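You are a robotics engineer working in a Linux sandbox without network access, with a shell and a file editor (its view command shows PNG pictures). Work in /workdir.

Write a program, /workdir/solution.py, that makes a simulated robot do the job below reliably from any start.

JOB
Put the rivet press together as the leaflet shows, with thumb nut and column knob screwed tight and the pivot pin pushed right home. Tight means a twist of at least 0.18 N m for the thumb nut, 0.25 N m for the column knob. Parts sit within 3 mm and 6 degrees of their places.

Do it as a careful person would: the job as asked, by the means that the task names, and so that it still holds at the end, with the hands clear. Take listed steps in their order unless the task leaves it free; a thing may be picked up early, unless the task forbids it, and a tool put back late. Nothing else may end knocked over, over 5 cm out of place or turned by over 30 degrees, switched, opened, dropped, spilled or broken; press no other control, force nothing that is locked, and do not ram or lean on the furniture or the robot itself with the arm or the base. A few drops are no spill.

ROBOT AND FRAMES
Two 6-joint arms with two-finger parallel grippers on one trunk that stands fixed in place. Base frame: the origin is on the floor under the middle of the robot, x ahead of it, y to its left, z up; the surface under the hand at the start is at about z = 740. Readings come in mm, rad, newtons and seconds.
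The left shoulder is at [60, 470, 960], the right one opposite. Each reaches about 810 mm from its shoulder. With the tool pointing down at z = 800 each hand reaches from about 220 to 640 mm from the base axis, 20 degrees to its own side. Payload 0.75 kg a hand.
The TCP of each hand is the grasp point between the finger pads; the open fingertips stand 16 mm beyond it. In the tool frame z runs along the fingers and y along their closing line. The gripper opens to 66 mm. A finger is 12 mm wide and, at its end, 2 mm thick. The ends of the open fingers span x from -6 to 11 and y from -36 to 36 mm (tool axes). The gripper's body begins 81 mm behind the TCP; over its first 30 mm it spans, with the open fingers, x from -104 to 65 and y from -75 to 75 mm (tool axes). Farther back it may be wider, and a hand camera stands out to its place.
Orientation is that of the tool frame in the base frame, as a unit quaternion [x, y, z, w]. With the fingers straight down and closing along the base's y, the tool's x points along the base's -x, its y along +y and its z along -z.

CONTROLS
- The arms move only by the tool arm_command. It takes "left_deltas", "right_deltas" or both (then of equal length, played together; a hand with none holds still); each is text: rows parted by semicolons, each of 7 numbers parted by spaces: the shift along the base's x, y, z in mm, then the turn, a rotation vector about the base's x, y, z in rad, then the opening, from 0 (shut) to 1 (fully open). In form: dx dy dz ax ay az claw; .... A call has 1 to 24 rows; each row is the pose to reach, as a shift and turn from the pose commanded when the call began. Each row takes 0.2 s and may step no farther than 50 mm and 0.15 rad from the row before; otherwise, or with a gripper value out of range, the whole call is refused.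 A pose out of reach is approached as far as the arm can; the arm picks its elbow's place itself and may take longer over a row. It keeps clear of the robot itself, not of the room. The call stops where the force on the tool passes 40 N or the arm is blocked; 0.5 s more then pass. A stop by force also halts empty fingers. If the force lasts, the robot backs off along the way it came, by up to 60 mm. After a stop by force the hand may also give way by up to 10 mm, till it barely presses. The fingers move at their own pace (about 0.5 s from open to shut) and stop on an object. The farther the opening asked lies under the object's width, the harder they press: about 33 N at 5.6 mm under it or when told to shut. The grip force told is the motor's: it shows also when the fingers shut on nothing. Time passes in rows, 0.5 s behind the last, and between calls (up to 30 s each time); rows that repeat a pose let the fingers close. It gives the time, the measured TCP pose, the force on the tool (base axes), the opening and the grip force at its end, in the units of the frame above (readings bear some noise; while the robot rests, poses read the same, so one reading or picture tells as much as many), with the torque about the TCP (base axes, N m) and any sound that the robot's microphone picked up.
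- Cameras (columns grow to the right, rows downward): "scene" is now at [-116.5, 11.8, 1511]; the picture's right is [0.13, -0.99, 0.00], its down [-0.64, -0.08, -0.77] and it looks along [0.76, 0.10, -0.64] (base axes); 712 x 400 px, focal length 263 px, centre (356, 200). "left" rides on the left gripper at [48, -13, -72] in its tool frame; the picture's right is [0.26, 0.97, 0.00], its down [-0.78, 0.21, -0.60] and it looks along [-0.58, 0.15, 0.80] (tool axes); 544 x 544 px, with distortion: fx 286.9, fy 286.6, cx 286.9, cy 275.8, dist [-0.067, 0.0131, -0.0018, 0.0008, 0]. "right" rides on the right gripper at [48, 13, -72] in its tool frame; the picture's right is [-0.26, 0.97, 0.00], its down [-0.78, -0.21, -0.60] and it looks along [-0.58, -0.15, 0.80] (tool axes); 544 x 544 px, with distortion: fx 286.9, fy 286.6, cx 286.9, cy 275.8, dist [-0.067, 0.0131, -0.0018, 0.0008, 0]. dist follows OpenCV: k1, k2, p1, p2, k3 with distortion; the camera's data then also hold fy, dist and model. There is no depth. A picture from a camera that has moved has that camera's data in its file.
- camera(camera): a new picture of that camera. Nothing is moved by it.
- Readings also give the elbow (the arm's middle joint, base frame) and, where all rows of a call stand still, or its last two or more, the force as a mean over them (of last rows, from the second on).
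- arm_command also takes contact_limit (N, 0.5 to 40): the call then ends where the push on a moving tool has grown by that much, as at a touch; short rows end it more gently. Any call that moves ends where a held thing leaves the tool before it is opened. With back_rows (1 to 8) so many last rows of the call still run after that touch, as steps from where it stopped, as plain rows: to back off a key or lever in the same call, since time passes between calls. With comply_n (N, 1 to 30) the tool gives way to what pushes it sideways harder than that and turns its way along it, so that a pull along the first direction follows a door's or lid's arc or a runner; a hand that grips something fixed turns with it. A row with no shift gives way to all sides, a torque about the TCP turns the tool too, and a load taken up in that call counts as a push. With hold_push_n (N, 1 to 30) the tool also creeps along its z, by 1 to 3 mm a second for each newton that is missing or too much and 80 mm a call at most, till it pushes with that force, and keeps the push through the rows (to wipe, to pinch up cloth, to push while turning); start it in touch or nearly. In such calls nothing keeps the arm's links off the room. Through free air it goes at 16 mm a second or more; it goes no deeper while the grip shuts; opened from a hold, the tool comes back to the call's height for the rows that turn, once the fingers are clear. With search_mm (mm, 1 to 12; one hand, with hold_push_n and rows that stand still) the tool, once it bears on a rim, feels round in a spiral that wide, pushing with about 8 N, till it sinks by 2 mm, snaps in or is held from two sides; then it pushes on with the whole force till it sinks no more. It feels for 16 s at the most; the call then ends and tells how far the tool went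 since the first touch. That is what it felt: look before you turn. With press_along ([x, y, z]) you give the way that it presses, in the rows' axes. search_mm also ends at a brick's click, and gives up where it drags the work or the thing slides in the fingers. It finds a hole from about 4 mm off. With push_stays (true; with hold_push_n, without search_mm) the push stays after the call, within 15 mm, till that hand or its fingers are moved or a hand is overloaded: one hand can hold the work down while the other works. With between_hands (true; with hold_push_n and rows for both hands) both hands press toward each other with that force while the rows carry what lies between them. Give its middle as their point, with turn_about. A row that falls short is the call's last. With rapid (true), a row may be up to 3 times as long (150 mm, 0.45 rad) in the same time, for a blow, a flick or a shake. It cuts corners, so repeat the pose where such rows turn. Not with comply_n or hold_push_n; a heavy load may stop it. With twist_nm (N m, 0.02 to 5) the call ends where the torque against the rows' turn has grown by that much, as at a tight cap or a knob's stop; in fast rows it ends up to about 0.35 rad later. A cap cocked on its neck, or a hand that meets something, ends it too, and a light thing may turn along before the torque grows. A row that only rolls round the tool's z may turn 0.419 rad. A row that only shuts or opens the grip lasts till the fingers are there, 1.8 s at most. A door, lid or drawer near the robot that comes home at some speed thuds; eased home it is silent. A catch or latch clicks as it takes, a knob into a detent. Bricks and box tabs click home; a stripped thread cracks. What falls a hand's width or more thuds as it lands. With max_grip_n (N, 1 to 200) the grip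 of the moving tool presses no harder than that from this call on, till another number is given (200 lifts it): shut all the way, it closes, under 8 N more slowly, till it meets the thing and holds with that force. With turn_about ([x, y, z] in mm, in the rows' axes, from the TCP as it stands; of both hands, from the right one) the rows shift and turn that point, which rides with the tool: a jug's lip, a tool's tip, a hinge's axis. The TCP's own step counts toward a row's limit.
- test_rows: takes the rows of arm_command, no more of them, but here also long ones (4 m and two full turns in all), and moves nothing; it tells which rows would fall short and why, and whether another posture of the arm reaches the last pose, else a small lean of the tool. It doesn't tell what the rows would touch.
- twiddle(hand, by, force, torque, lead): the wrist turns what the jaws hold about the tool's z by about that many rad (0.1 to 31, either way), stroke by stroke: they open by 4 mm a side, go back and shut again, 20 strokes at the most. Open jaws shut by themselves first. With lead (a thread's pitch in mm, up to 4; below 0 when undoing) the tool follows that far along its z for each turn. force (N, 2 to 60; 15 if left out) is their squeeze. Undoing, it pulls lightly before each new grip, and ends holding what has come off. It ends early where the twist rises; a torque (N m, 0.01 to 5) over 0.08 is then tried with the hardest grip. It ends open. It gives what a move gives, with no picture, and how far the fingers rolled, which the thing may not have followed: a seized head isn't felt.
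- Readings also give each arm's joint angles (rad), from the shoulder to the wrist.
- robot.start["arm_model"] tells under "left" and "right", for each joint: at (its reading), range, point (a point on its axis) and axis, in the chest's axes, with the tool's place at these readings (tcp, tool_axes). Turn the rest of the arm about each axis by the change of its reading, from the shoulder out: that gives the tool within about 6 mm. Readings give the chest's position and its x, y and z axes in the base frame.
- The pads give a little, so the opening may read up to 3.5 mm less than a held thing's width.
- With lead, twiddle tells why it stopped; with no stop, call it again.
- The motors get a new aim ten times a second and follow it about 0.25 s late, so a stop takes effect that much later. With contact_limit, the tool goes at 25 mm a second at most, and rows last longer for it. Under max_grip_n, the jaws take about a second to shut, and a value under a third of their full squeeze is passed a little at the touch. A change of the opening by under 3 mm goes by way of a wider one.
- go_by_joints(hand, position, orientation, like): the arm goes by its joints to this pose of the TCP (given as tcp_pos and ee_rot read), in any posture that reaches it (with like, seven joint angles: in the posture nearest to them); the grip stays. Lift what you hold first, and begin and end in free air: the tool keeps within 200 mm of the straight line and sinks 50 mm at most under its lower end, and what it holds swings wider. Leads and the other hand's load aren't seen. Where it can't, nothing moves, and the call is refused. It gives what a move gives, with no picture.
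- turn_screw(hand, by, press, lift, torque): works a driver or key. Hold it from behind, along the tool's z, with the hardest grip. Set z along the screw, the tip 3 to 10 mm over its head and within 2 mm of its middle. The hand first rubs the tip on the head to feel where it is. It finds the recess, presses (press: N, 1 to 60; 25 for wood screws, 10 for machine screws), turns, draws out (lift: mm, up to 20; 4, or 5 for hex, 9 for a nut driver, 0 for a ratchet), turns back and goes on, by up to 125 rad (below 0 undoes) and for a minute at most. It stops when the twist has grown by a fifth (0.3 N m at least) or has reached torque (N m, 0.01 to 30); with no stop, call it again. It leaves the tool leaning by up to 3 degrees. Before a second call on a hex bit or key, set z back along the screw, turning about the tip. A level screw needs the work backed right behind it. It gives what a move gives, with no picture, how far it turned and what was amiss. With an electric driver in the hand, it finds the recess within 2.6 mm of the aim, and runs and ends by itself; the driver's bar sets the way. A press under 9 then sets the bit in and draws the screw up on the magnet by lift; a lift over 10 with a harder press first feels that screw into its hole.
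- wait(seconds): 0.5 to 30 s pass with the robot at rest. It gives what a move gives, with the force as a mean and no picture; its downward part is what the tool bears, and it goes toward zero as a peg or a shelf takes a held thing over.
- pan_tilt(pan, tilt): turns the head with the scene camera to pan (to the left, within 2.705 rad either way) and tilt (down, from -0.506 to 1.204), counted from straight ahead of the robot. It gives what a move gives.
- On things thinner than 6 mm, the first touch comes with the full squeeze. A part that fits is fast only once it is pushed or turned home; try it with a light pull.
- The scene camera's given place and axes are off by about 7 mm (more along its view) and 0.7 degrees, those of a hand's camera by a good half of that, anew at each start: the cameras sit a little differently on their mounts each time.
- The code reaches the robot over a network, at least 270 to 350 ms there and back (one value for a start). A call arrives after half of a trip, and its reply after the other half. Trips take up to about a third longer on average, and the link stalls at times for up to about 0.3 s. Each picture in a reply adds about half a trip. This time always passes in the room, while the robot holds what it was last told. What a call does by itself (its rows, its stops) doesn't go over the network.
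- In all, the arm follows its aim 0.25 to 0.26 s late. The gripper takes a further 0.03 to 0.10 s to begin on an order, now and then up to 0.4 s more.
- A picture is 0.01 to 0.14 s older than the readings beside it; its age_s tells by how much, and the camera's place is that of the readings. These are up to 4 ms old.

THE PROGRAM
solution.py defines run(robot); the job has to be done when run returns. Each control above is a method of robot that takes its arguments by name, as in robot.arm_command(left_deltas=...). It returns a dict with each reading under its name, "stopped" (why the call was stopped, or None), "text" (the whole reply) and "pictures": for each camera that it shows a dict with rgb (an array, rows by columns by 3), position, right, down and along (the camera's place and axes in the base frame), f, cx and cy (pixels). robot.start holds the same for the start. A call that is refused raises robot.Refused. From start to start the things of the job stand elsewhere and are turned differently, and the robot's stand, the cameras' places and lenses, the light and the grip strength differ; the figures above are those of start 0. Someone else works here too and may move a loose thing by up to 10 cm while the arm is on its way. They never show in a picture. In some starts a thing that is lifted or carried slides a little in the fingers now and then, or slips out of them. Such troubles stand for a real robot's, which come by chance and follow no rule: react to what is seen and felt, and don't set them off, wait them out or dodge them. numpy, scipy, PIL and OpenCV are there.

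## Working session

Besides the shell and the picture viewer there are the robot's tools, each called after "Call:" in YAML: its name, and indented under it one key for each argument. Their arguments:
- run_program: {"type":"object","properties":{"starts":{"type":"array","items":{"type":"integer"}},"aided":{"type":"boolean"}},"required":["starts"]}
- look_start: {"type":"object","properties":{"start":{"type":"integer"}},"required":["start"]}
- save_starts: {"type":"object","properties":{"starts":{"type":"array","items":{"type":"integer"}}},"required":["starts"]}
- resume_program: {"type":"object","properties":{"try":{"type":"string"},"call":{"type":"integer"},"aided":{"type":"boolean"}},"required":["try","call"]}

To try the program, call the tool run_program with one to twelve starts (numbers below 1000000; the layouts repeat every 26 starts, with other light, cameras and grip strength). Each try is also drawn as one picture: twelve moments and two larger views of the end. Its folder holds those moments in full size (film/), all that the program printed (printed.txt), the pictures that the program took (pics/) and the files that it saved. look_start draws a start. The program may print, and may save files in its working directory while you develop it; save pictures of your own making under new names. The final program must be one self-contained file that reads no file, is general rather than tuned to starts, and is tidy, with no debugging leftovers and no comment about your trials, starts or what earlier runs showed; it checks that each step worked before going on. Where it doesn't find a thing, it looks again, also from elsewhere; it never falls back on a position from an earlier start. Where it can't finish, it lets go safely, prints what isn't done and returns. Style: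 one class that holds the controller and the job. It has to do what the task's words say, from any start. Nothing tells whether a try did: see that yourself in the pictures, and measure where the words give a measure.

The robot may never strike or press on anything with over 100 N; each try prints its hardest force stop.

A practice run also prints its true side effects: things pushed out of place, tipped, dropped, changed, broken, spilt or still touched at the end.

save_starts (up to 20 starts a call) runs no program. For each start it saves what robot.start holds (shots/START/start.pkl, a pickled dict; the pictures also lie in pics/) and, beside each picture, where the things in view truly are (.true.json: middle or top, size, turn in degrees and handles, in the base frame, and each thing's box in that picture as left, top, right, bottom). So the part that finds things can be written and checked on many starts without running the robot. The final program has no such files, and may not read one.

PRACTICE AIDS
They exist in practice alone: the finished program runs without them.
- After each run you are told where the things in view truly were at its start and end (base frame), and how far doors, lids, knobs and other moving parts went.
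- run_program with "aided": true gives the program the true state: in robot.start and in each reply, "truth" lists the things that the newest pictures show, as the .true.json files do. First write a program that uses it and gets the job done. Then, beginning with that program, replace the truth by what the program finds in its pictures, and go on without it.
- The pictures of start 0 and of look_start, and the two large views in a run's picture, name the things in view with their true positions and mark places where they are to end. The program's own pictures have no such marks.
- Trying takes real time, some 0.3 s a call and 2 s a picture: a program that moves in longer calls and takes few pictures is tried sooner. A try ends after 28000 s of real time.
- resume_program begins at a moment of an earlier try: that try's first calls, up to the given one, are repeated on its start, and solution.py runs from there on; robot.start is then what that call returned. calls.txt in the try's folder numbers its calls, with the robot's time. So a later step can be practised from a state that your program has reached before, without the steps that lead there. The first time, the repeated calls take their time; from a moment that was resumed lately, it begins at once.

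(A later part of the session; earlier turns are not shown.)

Call:
run_program:
  starts: [52,53,54,55,56,57,58,59,60,61,62,63]
  aided: true

```text
start 52: the program ran to its end; ended at 2126 s after 1033 calls; force stops 1, the hardest at 40 N; side effects: none; picture: runs/045_start52/film.png
truly, at the start (base frame, mm): press foot middle [558.0, 46.0, 805.0], turned -87.0 degrees; brass die middle [551.0, 183.0, 763.0], turned -145.0 degrees; edge guide middle [412.0, 189.0, 755.0], turned 169.0 degrees; column spacer middle [681.0, 329.0, 758.0], turned 10.0 degrees; press head middle [443.0, -82.0, 792.0], turned -112.0 degrees; return spring middle [715.0, -203.0, 753.0], turned -27.0 degrees; press ram middle [611.0, -353.0, 785.0], turned -24.0 degrees; press lever middle [539.0, -287.0, 785.0], turned -87.0 degrees; pivot pin middle [469.0, -205.0, 765.0], turned 165.0 degrees; thumb nut middle [523.0, 348.0, 767.0], turned -97.0 degrees; column knob middle [557.0, 286.0, 764.0], turned 172.0 degrees; ram board middle [535.0, -212.0, 759.0], turned -87.0 degrees; die board middle [543.0, 280.0, 750.0], turned -90.0 degrees
truly, at the end (base frame, mm): press foot middle [319.0, 115.0, 805.0], turned -103.0 degrees; brass die middle [271.0, 126.0, 780.0], turned 161.0 degrees; edge guide middle [312.0, 117.0, 780.0], turned -103.0 degrees; column spacer middle [373.0, 102.0, 796.0], turned -104.0 degrees; press head middle [321.0, 116.0, 871.0], turned -105.0 degrees; return spring middle [271.0, 129.0, 873.0], turned -42.0 degrees; press ram middle [272.0, 129.0, 853.0], turned -68.0 degrees; press lever middle [239.0, 138.0, 926.0], turned -105.0 degrees; pivot pin middle [305.0, 115.0, 902.0], turned 165.0 degrees; thumb nut middle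 [305.0, 75.0, 790.0], turned -23.0 degrees; column knob middle [373.0, 102.0, 875.0], turned -63.0 degrees; die board middle [542.0, 280.0, 750.0], turned -90.0 degrees; ram board middle [534.0, -212.0, 759.0], turned -87.0 degrees
The press is assembled.

start 53: the program ran to its end; ended at 1710 s after 818 calls; force stops 0; side effects: none; picture: runs/045_start53/film.png
truly, at the start (base frame, mm): press foot middle [569.0, 80.0, 805.0], turned 155.0 degrees; brass die middle [450.0, 354.0, 763.0], turned -60.0 degrees; edge guide middle [384.0, 425.0, 761.0], turned 5.0 degrees; column spacer middle [394.0, 213.0, 772.0], turned -93.0 degrees; press head middle [363.0, -103.0, 758.0], turned -179.0 degrees; return spring middle [356.0, 140.0, 753.0], turned -16.0 degrees; press ram middle [633.0, -380.0, 785.0], turned -123.0 degrees; press lever middle [543.0, -245.0, 785.0], turned -90.0 degrees; pivot pin middle [478.0, -159.0, 765.0], turned 158.0 degrees; thumb nut middle [517.0, 307.0, 767.0], turned 77.0 degrees; column knob middle [678.0, 343.0, 758.0], turned 95.0 degrees; ram board middle [543.0, -170.0, 759.0], turned -90.0 degrees; die board middle [536.0, 341.0, 750.0], turned -90.0 degrees
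truly, at the end (base frame, mm): press foot middle [319.0, 106.0, 805.0], turned -112.0 degrees; brass die middle [273.0, 124.0, 780.0], turned -111.0 degrees; edge guide middle [312.0, 109.0, 780.0], turned -112.0 degrees; column spacer middle [370.0, 85.0, 796.0], turned -112.0 degrees; press head middle [321.0, 106.0, 871.0], turned -113.0 degrees; return spring middle [274.0, 127.0, 873.0], turned 175.0 degrees; press ram middle [274.0, 127.0, 853.0], turned -171.0 degrees; press lever middle [243.0, 140.0, 926.0], turned -113.0 degrees; pivot pin middle [305.0, 107.0, 902.0], turned -21.0 degrees; thumb nut middle [299.0, 69.0, 790.0], turned 136.0 degrees; column knob middle [370.0, 86.0, 875.0], turned 44.0 degrees; die board middle [536.0, 341.0, 750.0], turned -90.0 degrees; ram board middle [540.0, -170.0, 759.0], turned -90.0 degrees
The press is assembled.

start 54: the program ran to its end; ended at 1311 s after 637 calls; force stops 0; side effects: none; picture: runs/045_start54/film.png
truly, at the start (base frame, mm): press foot middle [473.0, -70.0, 805.0], turned -70.0 degrees; brass die middle [493.0, 76.0, 763.0], turned 78.0 degrees; edge guide middle [413.0, 253.0, 763.0], turned 37.0 degrees; column spacer middle [564.0, 135.0, 781.0], turned 79.0 degrees; press head middle [545.0, -235.0, 793.0], turned -90.0 degrees; return spring middle [676.0, -240.0, 753.0], turned 166.0 degrees; press ram middle [433.0, -187.0, 785.0], turned 3.0 degrees; press lever middle [543.0, -395.0, 785.0], turned -90.0 degrees; pivot pin middle [478.0, -309.0, 765.0], turned 160.0 degrees; thumb nut middle [508.0, 159.0, 767.0], turned -170.0 degrees; column knob middle [664.0, 123.0, 755.0], turned 120.0 degrees; die board middle [530.0, 179.0, 750.0],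 turned -90.0 degrees; ram board middle [543.0, -320.0, 759.0], turned -90.0 degrees
truly, at the end (base frame, mm): press foot middle [321.0, -114.0, 805.0], turned -74.0 degrees; edge guide middle [314.0, -116.0, 780.0], turned -73.0 degrees; column spacer middle [374.0, -98.0, 796.0], turned 16.0 degrees; press head middle [323.0, -112.0, 871.0], turned -76.0 degrees; return spring middle [273.0, -124.0, 873.0], turned 179.0 degrees; press ram middle [273.0, -124.0, 853.0], turned -20.0 degrees; press lever middle [240.0, -133.0, 926.0], turned -75.0 degrees; pivot pin middle [309.0, -120.0, 902.0], turned -166.0 degrees; thumb nut middle [328.0, -155.0, 790.0], turned -85.0 degrees; column knob middle [374.0, -98.0, 875.0], turned -123.0 degrees; ram board middle [545.0, -320.0, 759.0], turned -90.0 degrees; navy mesh sample middle [259.0, 655.0, 757.0]; die board middle [530.0, 179.0, 750.0], turned -90.0 degrees; beige mesh sample middle [538.0, 659.0, 756.0]
The press is assembled.

start 55: the program ran to its end; ended at 2892 s after 1455 calls; force stops 0; side effects: none; picture: runs/045_start55/film.png
truly, at the start (base frame, mm): press foot middle [569.0, 11.0, 805.0], turned -85.0 degrees; brass die middle [397.0, 121.0, 754.0], turned 65.0 degrees; edge guide middle [402.0, 335.0, 756.0], turned 47.0 degrees; column spacer middle [700.0, 259.0, 772.0], turned -13.0 degrees; press head middle [604.0, -200.0, 793.0], turned -95.0 degrees; return spring middle [482.0, -113.0, 753.0], turned -16.0 degrees; press ram middle [422.0, -62.0, 785.0], turned 74.0 degrees; press lever middle [543.0, -357.0, 785.0], turned -87.0 degrees; pivot pin middle [473.0, -275.0, 765.0], turned 165.0 degrees; thumb nut middle [507.0, 132.0, 767.0], turned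 176.0 degrees; column knob middle [673.0, 134.0, 758.0], turned -137.0 degrees; ram board middle [538.0, -282.0, 759.0], turned -87.0 degrees; die board middle [543.0, 230.0, 750.0], turned -90.0 degrees
truly, at the end (base frame, mm): press foot middle [324.0, -103.0, 805.0], turned -64.0 degrees; brass die middle [279.0, -125.0, 780.0], turned -50.0 degrees; edge guide middle [316.0, -107.0, 780.0], turned -64.0 degrees; column spacer middle [373.0, -78.0, 796.0], turned -64.0 degrees; press head middle [325.0, -101.0, 871.0], turned -65.0 degrees; return spring middle [278.0, -122.0, 873.0], turned 1.0 degrees; press ram middle [277.0, -122.0, 853.0], turned 42.0 degrees; press lever middle [247.0, -136.0, 926.0], turned -65.0 degrees; pivot pin middle [272.0, 57.0, 747.0], turned -72.0 degrees; thumb nut middle [338.0, -143.0, 790.0], turned -136.0 degrees; column knob middle [373.0, -78.0, 875.0], turned 101.0 degrees; ram board middle [538.0, -283.0, 759.0], turned -87.0 degrees; die board middle [543.0, 230.0, 750.0], turned -90.0 degrees; navy mesh sample middle [259.0, 705.0, 757.0]
Not mounted: pin

start 56: the program ran to its end; ended at 1505 s after 742 calls; force stops 0; side effects: none; picture: runs/045_start56/film.png
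truly, at the start (base frame, mm): press foot middle [502.0, 128.0, 805.0], turned 125.0 degrees; brass die middle [560.0, 354.0, 763.0], turned 125.0 degrees; edge guide middle [475.0, 360.0, 756.0], turned -90.0 degrees; column spacer middle [626.0, 500.0, 781.0], turned -113.0 degrees; press head middle [677.0, 141.0, 784.0], turned 5.0 degrees; return spring middle [648.0, -41.0, 762.0], turned -8.0 degrees; press ram middle [397.0, -34.0, 785.0], turned 82.0 degrees; press lever middle [593.0, -195.0, 785.0], turned -90.0 degrees; pivot pin middle [528.0, -109.0, 765.0], turned 156.0 degrees; thumb nut middle [635.0, 362.0, 767.0], turned 168.0 degrees; column knob middle [667.0, 273.0, 764.0], turned -85.0 degrees; ram board middle [593.0, -120.0, 759.0], turned -90.0 degrees; die board middle [593.0, 380.0, 750.0], turned -90.0 degrees
truly, at the end (base frame, mm): press foot middle [321.0, 106.0, 805.0], turned -113.0 degrees; brass die middle [274.0, 126.0, 780.0], turned 84.0 degrees; edge guide middle [313.0, 110.0, 780.0], turned -113.0 degrees; column spacer middle [371.0, 85.0, 796.0], turned -113.0 degrees; press head middle [323.0, 107.0, 871.0], turned -114.0 degrees; return spring middle [275.0, 130.0, 873.0], turned -31.0 degrees; press ram middle [275.0, 129.0, 853.0], turned 102.0 degrees; press lever middle [245.0, 142.0, 926.0], turned -114.0 degrees; pivot pin middle [307.0, 109.0, 902.0], turned 156.0 degrees; thumb nut middle [300.0, 70.0, 790.0], turned -84.0 degrees; column knob middle [371.0, 85.0, 875.0], turned 39.0 degrees; die board middle [593.0, 380.0, 750.0], turned -90.0 degrees
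The press is assembled.

start 57: the program ran to its end; ended at 1909 s after 952 calls; force stops 0; side effects: none; picture: runs/045_start57/film.png
truly, at the start (base frame, mm): press foot middle [443.0, -4.0, 805.0], turned -4.0 degrees; brass die middle [684.0, 323.0, 754.0], turned -135.0 degrees; edge guide middle [525.0, 367.0, 763.0], turned -106.0 degrees; column spacer middle [554.0, 262.0, 781.0], turned -126.0 degrees; press head middle [551.0, -165.0, 793.0], turned -93.0 degrees; return spring middle [610.0, -313.0, 762.0], turned 9.0 degrees; press ram middle [400.0, -171.0, 785.0], turned -167.0 degrees; press lever middle [549.0, -360.0, 785.0], turned -89.0 degrees; pivot pin middle [482.0, -275.0, 765.0], turned 163.0 degrees; thumb nut middle [616.0, 6.0, 758.0], turned 104.0 degrees; column knob middle [625.0, 90.0, 759.0], turned 23.0 degrees; navy mesh sample middle [259.0, 705.0, 757.0]; beige mesh sample middle [538.0, 709.0, 756.0]
truly, at the end (base frame, mm): press foot middle [321.0, 107.0, 805.0], turned -115.0 degrees; brass die middle [276.0, 128.0, 780.0], turned -82.0 degrees; edge guide middle [314.0, 110.0, 780.0], turned -115.0 degrees; column spacer middle [371.0, 84.0, 796.0], turned -115.0 degrees; press head middle [324.0, 107.0, 871.0], turned -116.0 degrees; return spring middle [277.0, 130.0, 873.0], turned -61.0 degrees; press ram middle [278.0, 130.0, 854.0], turned -101.0 degrees; press lever middle [247.0, 145.0, 926.0], turned -116.0 degrees; pivot pin middle [291.0, -123.0, 747.0], turned -71.0 degrees; thumb nut middle [299.0, 71.0, 790.0], turned 105.0 degrees; column knob middle [371.0, 84.0, 875.0], turned 50.0 degrees; ram board middle [546.0, -285.0, 759.0], turned -89.0 degrees; die board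 middle [543.0, 230.0, 750.0], turned -90.0 degrees; navy mesh sample middle [259.0, 705.0, 757.0]
Not mounted: lever, pin

start 58: the program ran to its end; ended at 1850 s after 894 calls; force stops 0; side effects: none; picture: runs/045_start58/film.png
truly, at the start (base frame, mm): press foot middle [598.0, 55.0, 805.0], turned -88.0 degrees; brass die middle [440.0, 40.0, 754.0], turned -23.0 degrees; edge guide middle [474.0, 483.0, 762.0], turned 89.0 degrees; column spacer middle [671.0, 230.0, 776.0], turned 109.0 degrees; press head middle [550.0, -55.0, 793.0], turned 100.0 degrees; return spring middle [582.0, -344.0, 753.0], turned 170.0 degrees; press ram middle [535.0, -364.0, 785.0], turned -163.0 degrees; press lever middle [543.0, -245.0, 785.0], turned -90.0 degrees; pivot pin middle [478.0, -159.0, 765.0], turned 162.0 degrees; thumb nut middle [546.0, 316.0, 767.0], turned -130.0 degrees; column knob middle [588.0, 208.0, 764.0], turned 14.0 degrees; die board middle [543.0, 330.0, 750.0], turned -90.0 degrees; ram board middle [543.0, -170.0, 759.0], turned -90.0 degrees
truly, at the end (base frame, mm): press foot middle [322.0, 118.0, 805.0], turned -102.0 degrees; edge guide middle [314.0, 120.0, 780.0], turned -102.0 degrees; column spacer middle [375.0, 106.0, 796.0], turned -11.0 degrees; press head middle [324.0, 119.0, 871.0], turned -104.0 degrees; return spring middle [272.0, 131.0, 873.0], turned 97.0 degrees; press ram middle [273.0, 131.0, 853.0], turned 129.0 degrees; press lever middle [241.0, 139.0, 926.0], turned -104.0 degrees; pivot pin middle [308.0, 117.0, 902.0], turned 164.0 degrees; thumb nut middle [308.0, 78.0, 790.0], turned -45.0 degrees; column knob middle [375.0, 106.0, 875.0], turned -67.0 degrees; die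 board middle [543.0, 330.0, 750.0], turned -90.0 degrees; ram board middle [541.0, -171.0, 759.0], turned -90.0 degrees
The press is assembled.

start 59: the program ran to its end; ended at 1651 s after 791 calls; force stops 0; side effects: none; picture: runs/045_start59/film.png
truly, at the start (base frame, mm): press foot middle [578.0, -91.0, 805.0], turned -98.0 degrees; brass die middle [400.0, -52.0, 754.0], turned -69.0 degrees; edge guide middle [556.0, 191.0, 765.0], turned 91.0 degrees; column spacer middle [619.0, 266.0, 781.0], turned 8.0 degrees; press head middle [579.0, -206.0, 793.0], turned -94.0 degrees; return spring middle [629.0, -304.0, 762.0], turned 161.0 degrees; press ram middle [404.0, -145.0, 785.0], turned -46.0 degrees; press lever middle [537.0, -395.0, 785.0], turned -90.0 degrees; pivot pin middle [472.0, -309.0, 765.0], turned 163.0 degrees; thumb nut middle [613.0, 19.0, 758.0], turned -74.0 degrees; column knob middle [642.0, 134.0, 764.0], turned 79.0 degrees; ram board middle [537.0, -320.0, 759.0], turned -90.0 degrees; die board middle [543.0, 180.0, 750.0], turned -90.0 degrees
truly, at the end (base frame, mm): press foot middle [327.0, -115.0, 805.0], turned -79.0 degrees; brass die middle [277.0, -124.0, 780.0], turned -58.0 degrees; edge guide middle [318.0, -117.0, 780.0], turned -79.0 degrees; column spacer middle [380.0, -105.0, 796.0], turned 10.0 degrees; press head middle [328.0, -114.0, 871.0], turned -81.0 degrees; return spring middle [277.0, -122.0, 873.0], turned -14.0 degrees; press ram middle [276.0, -122.0, 853.0], turned -72.0 degrees; press lever middle [244.0, -128.0, 926.0], turned -81.0 degrees; pivot pin middle [314.0, -121.0, 902.0], turned -171.0 degrees; thumb nut middle [329.0, -158.0, 790.0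], turned -25.0 degrees; column knob middle [381.0, -105.0, 875.0], turned -78.0 degrees; ram board middle [537.0, -320.0, 759.0], turned -90.0 degrees; navy mesh sample middle [259.0, 655.0, 757.0]; die board middle [543.0, 180.0, 750.0], turned -90.0 degrees; beige mesh sample middle [538.0, 659.0, 756.0]
The press is assembled.

start 60: the program ran to its end; ended at 1735 s after 869 calls; force stops 0; side effects: none; picture: runs/045_start60/film.png
truly, at the start (base frame, mm): press foot middle [580.0, -76.0, 805.0], turned -94.0 degrees; brass die middle [458.0, 339.0, 754.0], turned 145.0 degrees; edge guide middle [443.0, 228.0, 766.0], turned -141.0 degrees; column spacer middle [597.0, 359.0, 758.0], turned 63.0 degrees; press head middle [453.0, -169.0, 784.0], turned -90.0 degrees; return spring middle [445.0, -121.0, 753.0], turned 59.0 degrees; press ram middle [492.0, -249.0, 794.0], turned 130.0 degrees; press lever middle [534.0, -404.0, 785.0], turned -93.0 degrees; pivot pin middle [474.0, -314.0, 765.0], turned 156.0 degrees; thumb nut middle [510.0, 26.0, 758.0], turned 134.0 degrees; column knob middle [590.0, 27.0, 755.0], turned 89.0 degrees; ram board middle [539.0, -329.0, 759.0], turned -93.0 degrees; die board middle [543.0, 180.0, 750.0], turned -90.0 degrees
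truly, at the end (base frame, mm): press foot middle [325.0, -119.0, 805.0], turned -82.0 degrees; brass die middle [276.0, -126.0, 780.0], turned 40.0 degrees; edge guide middle [318.0, -119.0, 780.0], turned -82.0 degrees; column spacer middle [380.0, -111.0, 796.0], turned -82.0 degrees; press head middle [327.0, -117.0, 871.0], turned -83.0 degrees; return spring middle [275.0, -122.0, 873.0], turned 22.0 degrees; press ram middle [276.0, -123.0, 853.0], turned 108.0 degrees; press lever middle [242.0, -128.0, 926.0], turned -83.0 degrees; pivot pin middle [312.0, -124.0, 902.0], turned -173.0 degrees; thumb nut middle [326.0, -161.0, 790.0], turned -163.0 degrees; column knob middle [380.0, -111.0, 875.0], turned 144.0 degrees; ram board middle [539.0, -329.0, 759.0], turned -93.0 degrees; navy mesh sample middle [259.0, 655.0, 757.0]; die board middle [543.0, 180.0, 750.0], turned -90.0 degrees; beige mesh sample middle [538.0, 659.0, 756.0]
The press is assembled.

start 61: the program ran to its end; ended at 2498 s after 1237 calls; force stops 0; side effects: none; picture: runs/045_start61/film.png
truly, at the start (base frame, mm): press foot middle [425.0, -41.0, 805.0], turned 86.0 degrees; brass die middle [528.0, 136.0, 763.0], turned -122.0 degrees; edge guide middle [419.0, 222.0, 762.0], turned -55.0 degrees; column spacer middle [566.0, 411.0, 772.0], turned 104.0 degrees; press head middle [371.0, -302.0, 784.0], turned -151.0 degrees; return spring middle [612.0, -58.0, 753.0], turned 75.0 degrees; press ram middle [672.0, -318.0, 785.0], turned 137.0 degrees; press lever middle [543.0, -345.0, 785.0], turned -90.0 degrees; pivot pin middle [478.0, -259.0, 765.0], turned 156.0 degrees; thumb nut middle [560.0, 231.0, 767.0], turned -15.0 degrees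; column knob middle [614.0, 128.0, 764.0], turned 127.0 degrees; die board middle [543.0, 230.0, 750.0], turned -90.0 degrees; ram board middle [543.0, -270.0, 759.0], turned -90.0 degrees
truly, at the end (base frame, mm): press foot middle [308.0, 131.0, 805.0], turned -115.0 degrees; brass die middle [263.0, 153.0, 780.0], turned -164.0 degrees; edge guide middle [301.0, 135.0, 780.0], turned -115.0 degrees; column spacer middle [358.0, 108.0, 796.0], turned 63.0 degrees; press head middle [311.0, 132.0, 871.0], turned -117.0 degrees; return spring middle [264.0, 156.0, 873.0], turned 86.0 degrees; press ram middle [264.0, 155.0, 853.0], turned -60.0 degrees; press lever middle [234.0, 171.0, 926.0], turned -116.0 degrees; pivot pin middle [294.0, 134.0, 902.0], turned -27.0 degrees; thumb nut middle [286.0, 96.0, 790.0], turned 84.0 degrees; column knob middle [358.0, 108.0, 875.0], turned 151.0 degrees; ram board middle [543.0, -270.0, 759.0], turned -90.0 degrees; die board middle [543.0, 230.0, 750.0], turned -90.0 degrees; navy mesh sample middle [259.0, 705.0, 757.0]
The press is assembled.

start 62: the program ran to its end; ended at 2559 s after 1231 calls; force stops 0; side effects: none; picture: runs/045_start62/film.png
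truly, at the start (base frame, mm): press foot middle [392.0, 72.0, 805.0], turned -117.0 degrees; brass die middle [408.0, 409.0, 754.0], turned 76.0 degrees; edge guide middle [383.0, 278.0, 756.0], turned -150.0 degrees; column spacer middle [467.0, 459.0, 781.0], turned -45.0 degrees; press head middle [607.0, 81.0, 784.0], turned -12.0 degrees; return spring middle [543.0, -99.0, 762.0], turned 127.0 degrees; press ram middle [496.0, -362.0, 785.0], turned -4.0 degrees; press lever middle [543.0, -245.0, 785.0], turned -90.0 degrees; pivot pin middle [478.0, -159.0, 765.0], turned 156.0 degrees; thumb nut middle [512.0, 250.0, 767.0], turned 138.0 degrees; column knob middle [569.0, 365.0, 764.0], turned 52.0 degrees; ram board middle [543.0, -170.0, 759.0], turned -90.0 degrees; die board middle [554.0, 352.0, 750.0], turned -91.0 degrees
truly, at the end (base frame, mm): press foot middle [320.0, 105.0, 805.0], turned -114.0 degrees; brass die middle [275.0, 125.0, 780.0], turned -158.0 degrees; edge guide middle [313.0, 108.0, 780.0], turned -114.0 degrees; column spacer middle [371.0, 82.0, 796.0], turned -24.0 degrees; press head middle [322.0, 105.0, 871.0], turned -115.0 degrees; return spring middle [275.0, 128.0, 873.0], turned 158.0 degrees; press ram middle [309.0, -73.0, 750.0], turned 44.0 degrees; press lever middle [543.0, -245.0, 785.0], turned -90.0 degrees; thumb nut middle [299.0, 68.0, 790.0], turned -117.0 degrees; column knob middle [371.0, 82.0, 875.0], turned 167.0 degrees; ram board middle [543.0, -170.0, 759.0], turned -90.0 degrees; die board middle [554.0, 352.0, 750.0], turned -91.0 degrees

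start 63: the program ran to its end; ended at 482 s after 216 calls; force stops 0; side effects: none; picture: runs/045_start63/film.png
truly, at the start (base frame, mm): press foot middle [583.0, 70.0, 805.0], turned -4.0 degrees; brass die middle [387.0, 441.0, 754.0], turned -68.0 degrees; edge guide middle [534.0, 330.0, 765.0], turned -140.0 degrees; column spacer middle [429.0, 151.0, 772.0], turned 98.0 degrees; press head middle [354.0, -34.0, 784.0], turned 11.0 degrees; return spring middle [342.0, -141.0, 753.0], turned 171.0 degrees; press ram middle [622.0, -98.0, 794.0], turned 127.0 degrees; press lever middle [543.0, -245.0, 785.0], turned -90.0 degrees; pivot pin middle [478.0, -159.0, 765.0], turned 158.0 degrees; thumb nut middle [607.0, 234.0, 767.0], turned 170.0 degrees; column knob middle [671.0, 309.0, 755.0], turned 40.0 degrees; die board middle [530.0, 330.0, 750.0], turned -86.0 degrees; ram board middle [543.0, -170.0, 759.0], turned -90.0 degrees
truly, at the end (base frame, mm): press foot middle [570.0, 67.0, 805.0], turned -11.0 degrees; brass die middle [387.0, 441.0, 754.0], turned -68.0 degrees; edge guide middle [534.0, 330.0, 765.0], turned -140.0 degrees; column spacer middle [325.0, 270.0, 772.0], turned 150.0 degrees; press head middle [318.0, -328.0, 784.0], turned -120.0 degrees; return spring middle [342.0, -141.0, 753.0], turned 171.0 degrees; press ram middle [622.0, -98.0, 794.0], turned 127.0 degrees; press lever middle [543.0, -245.0, 785.0], turned -90.0 degrees; pivot pin middle [478.0, -159.0, 765.0], turned 158.0 degrees; column knob middle [671.0, 309.0, 755.0], turned 40.0 degrees; ram board middle [543.0, -170.0, 759.0], turned -90.0 degrees; leaflet middle [779.0, 21.0, 873.0], turned -87.0 degrees; die board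 middle [530.0, 330.0, 750.0], turned -86.0 degrees
```

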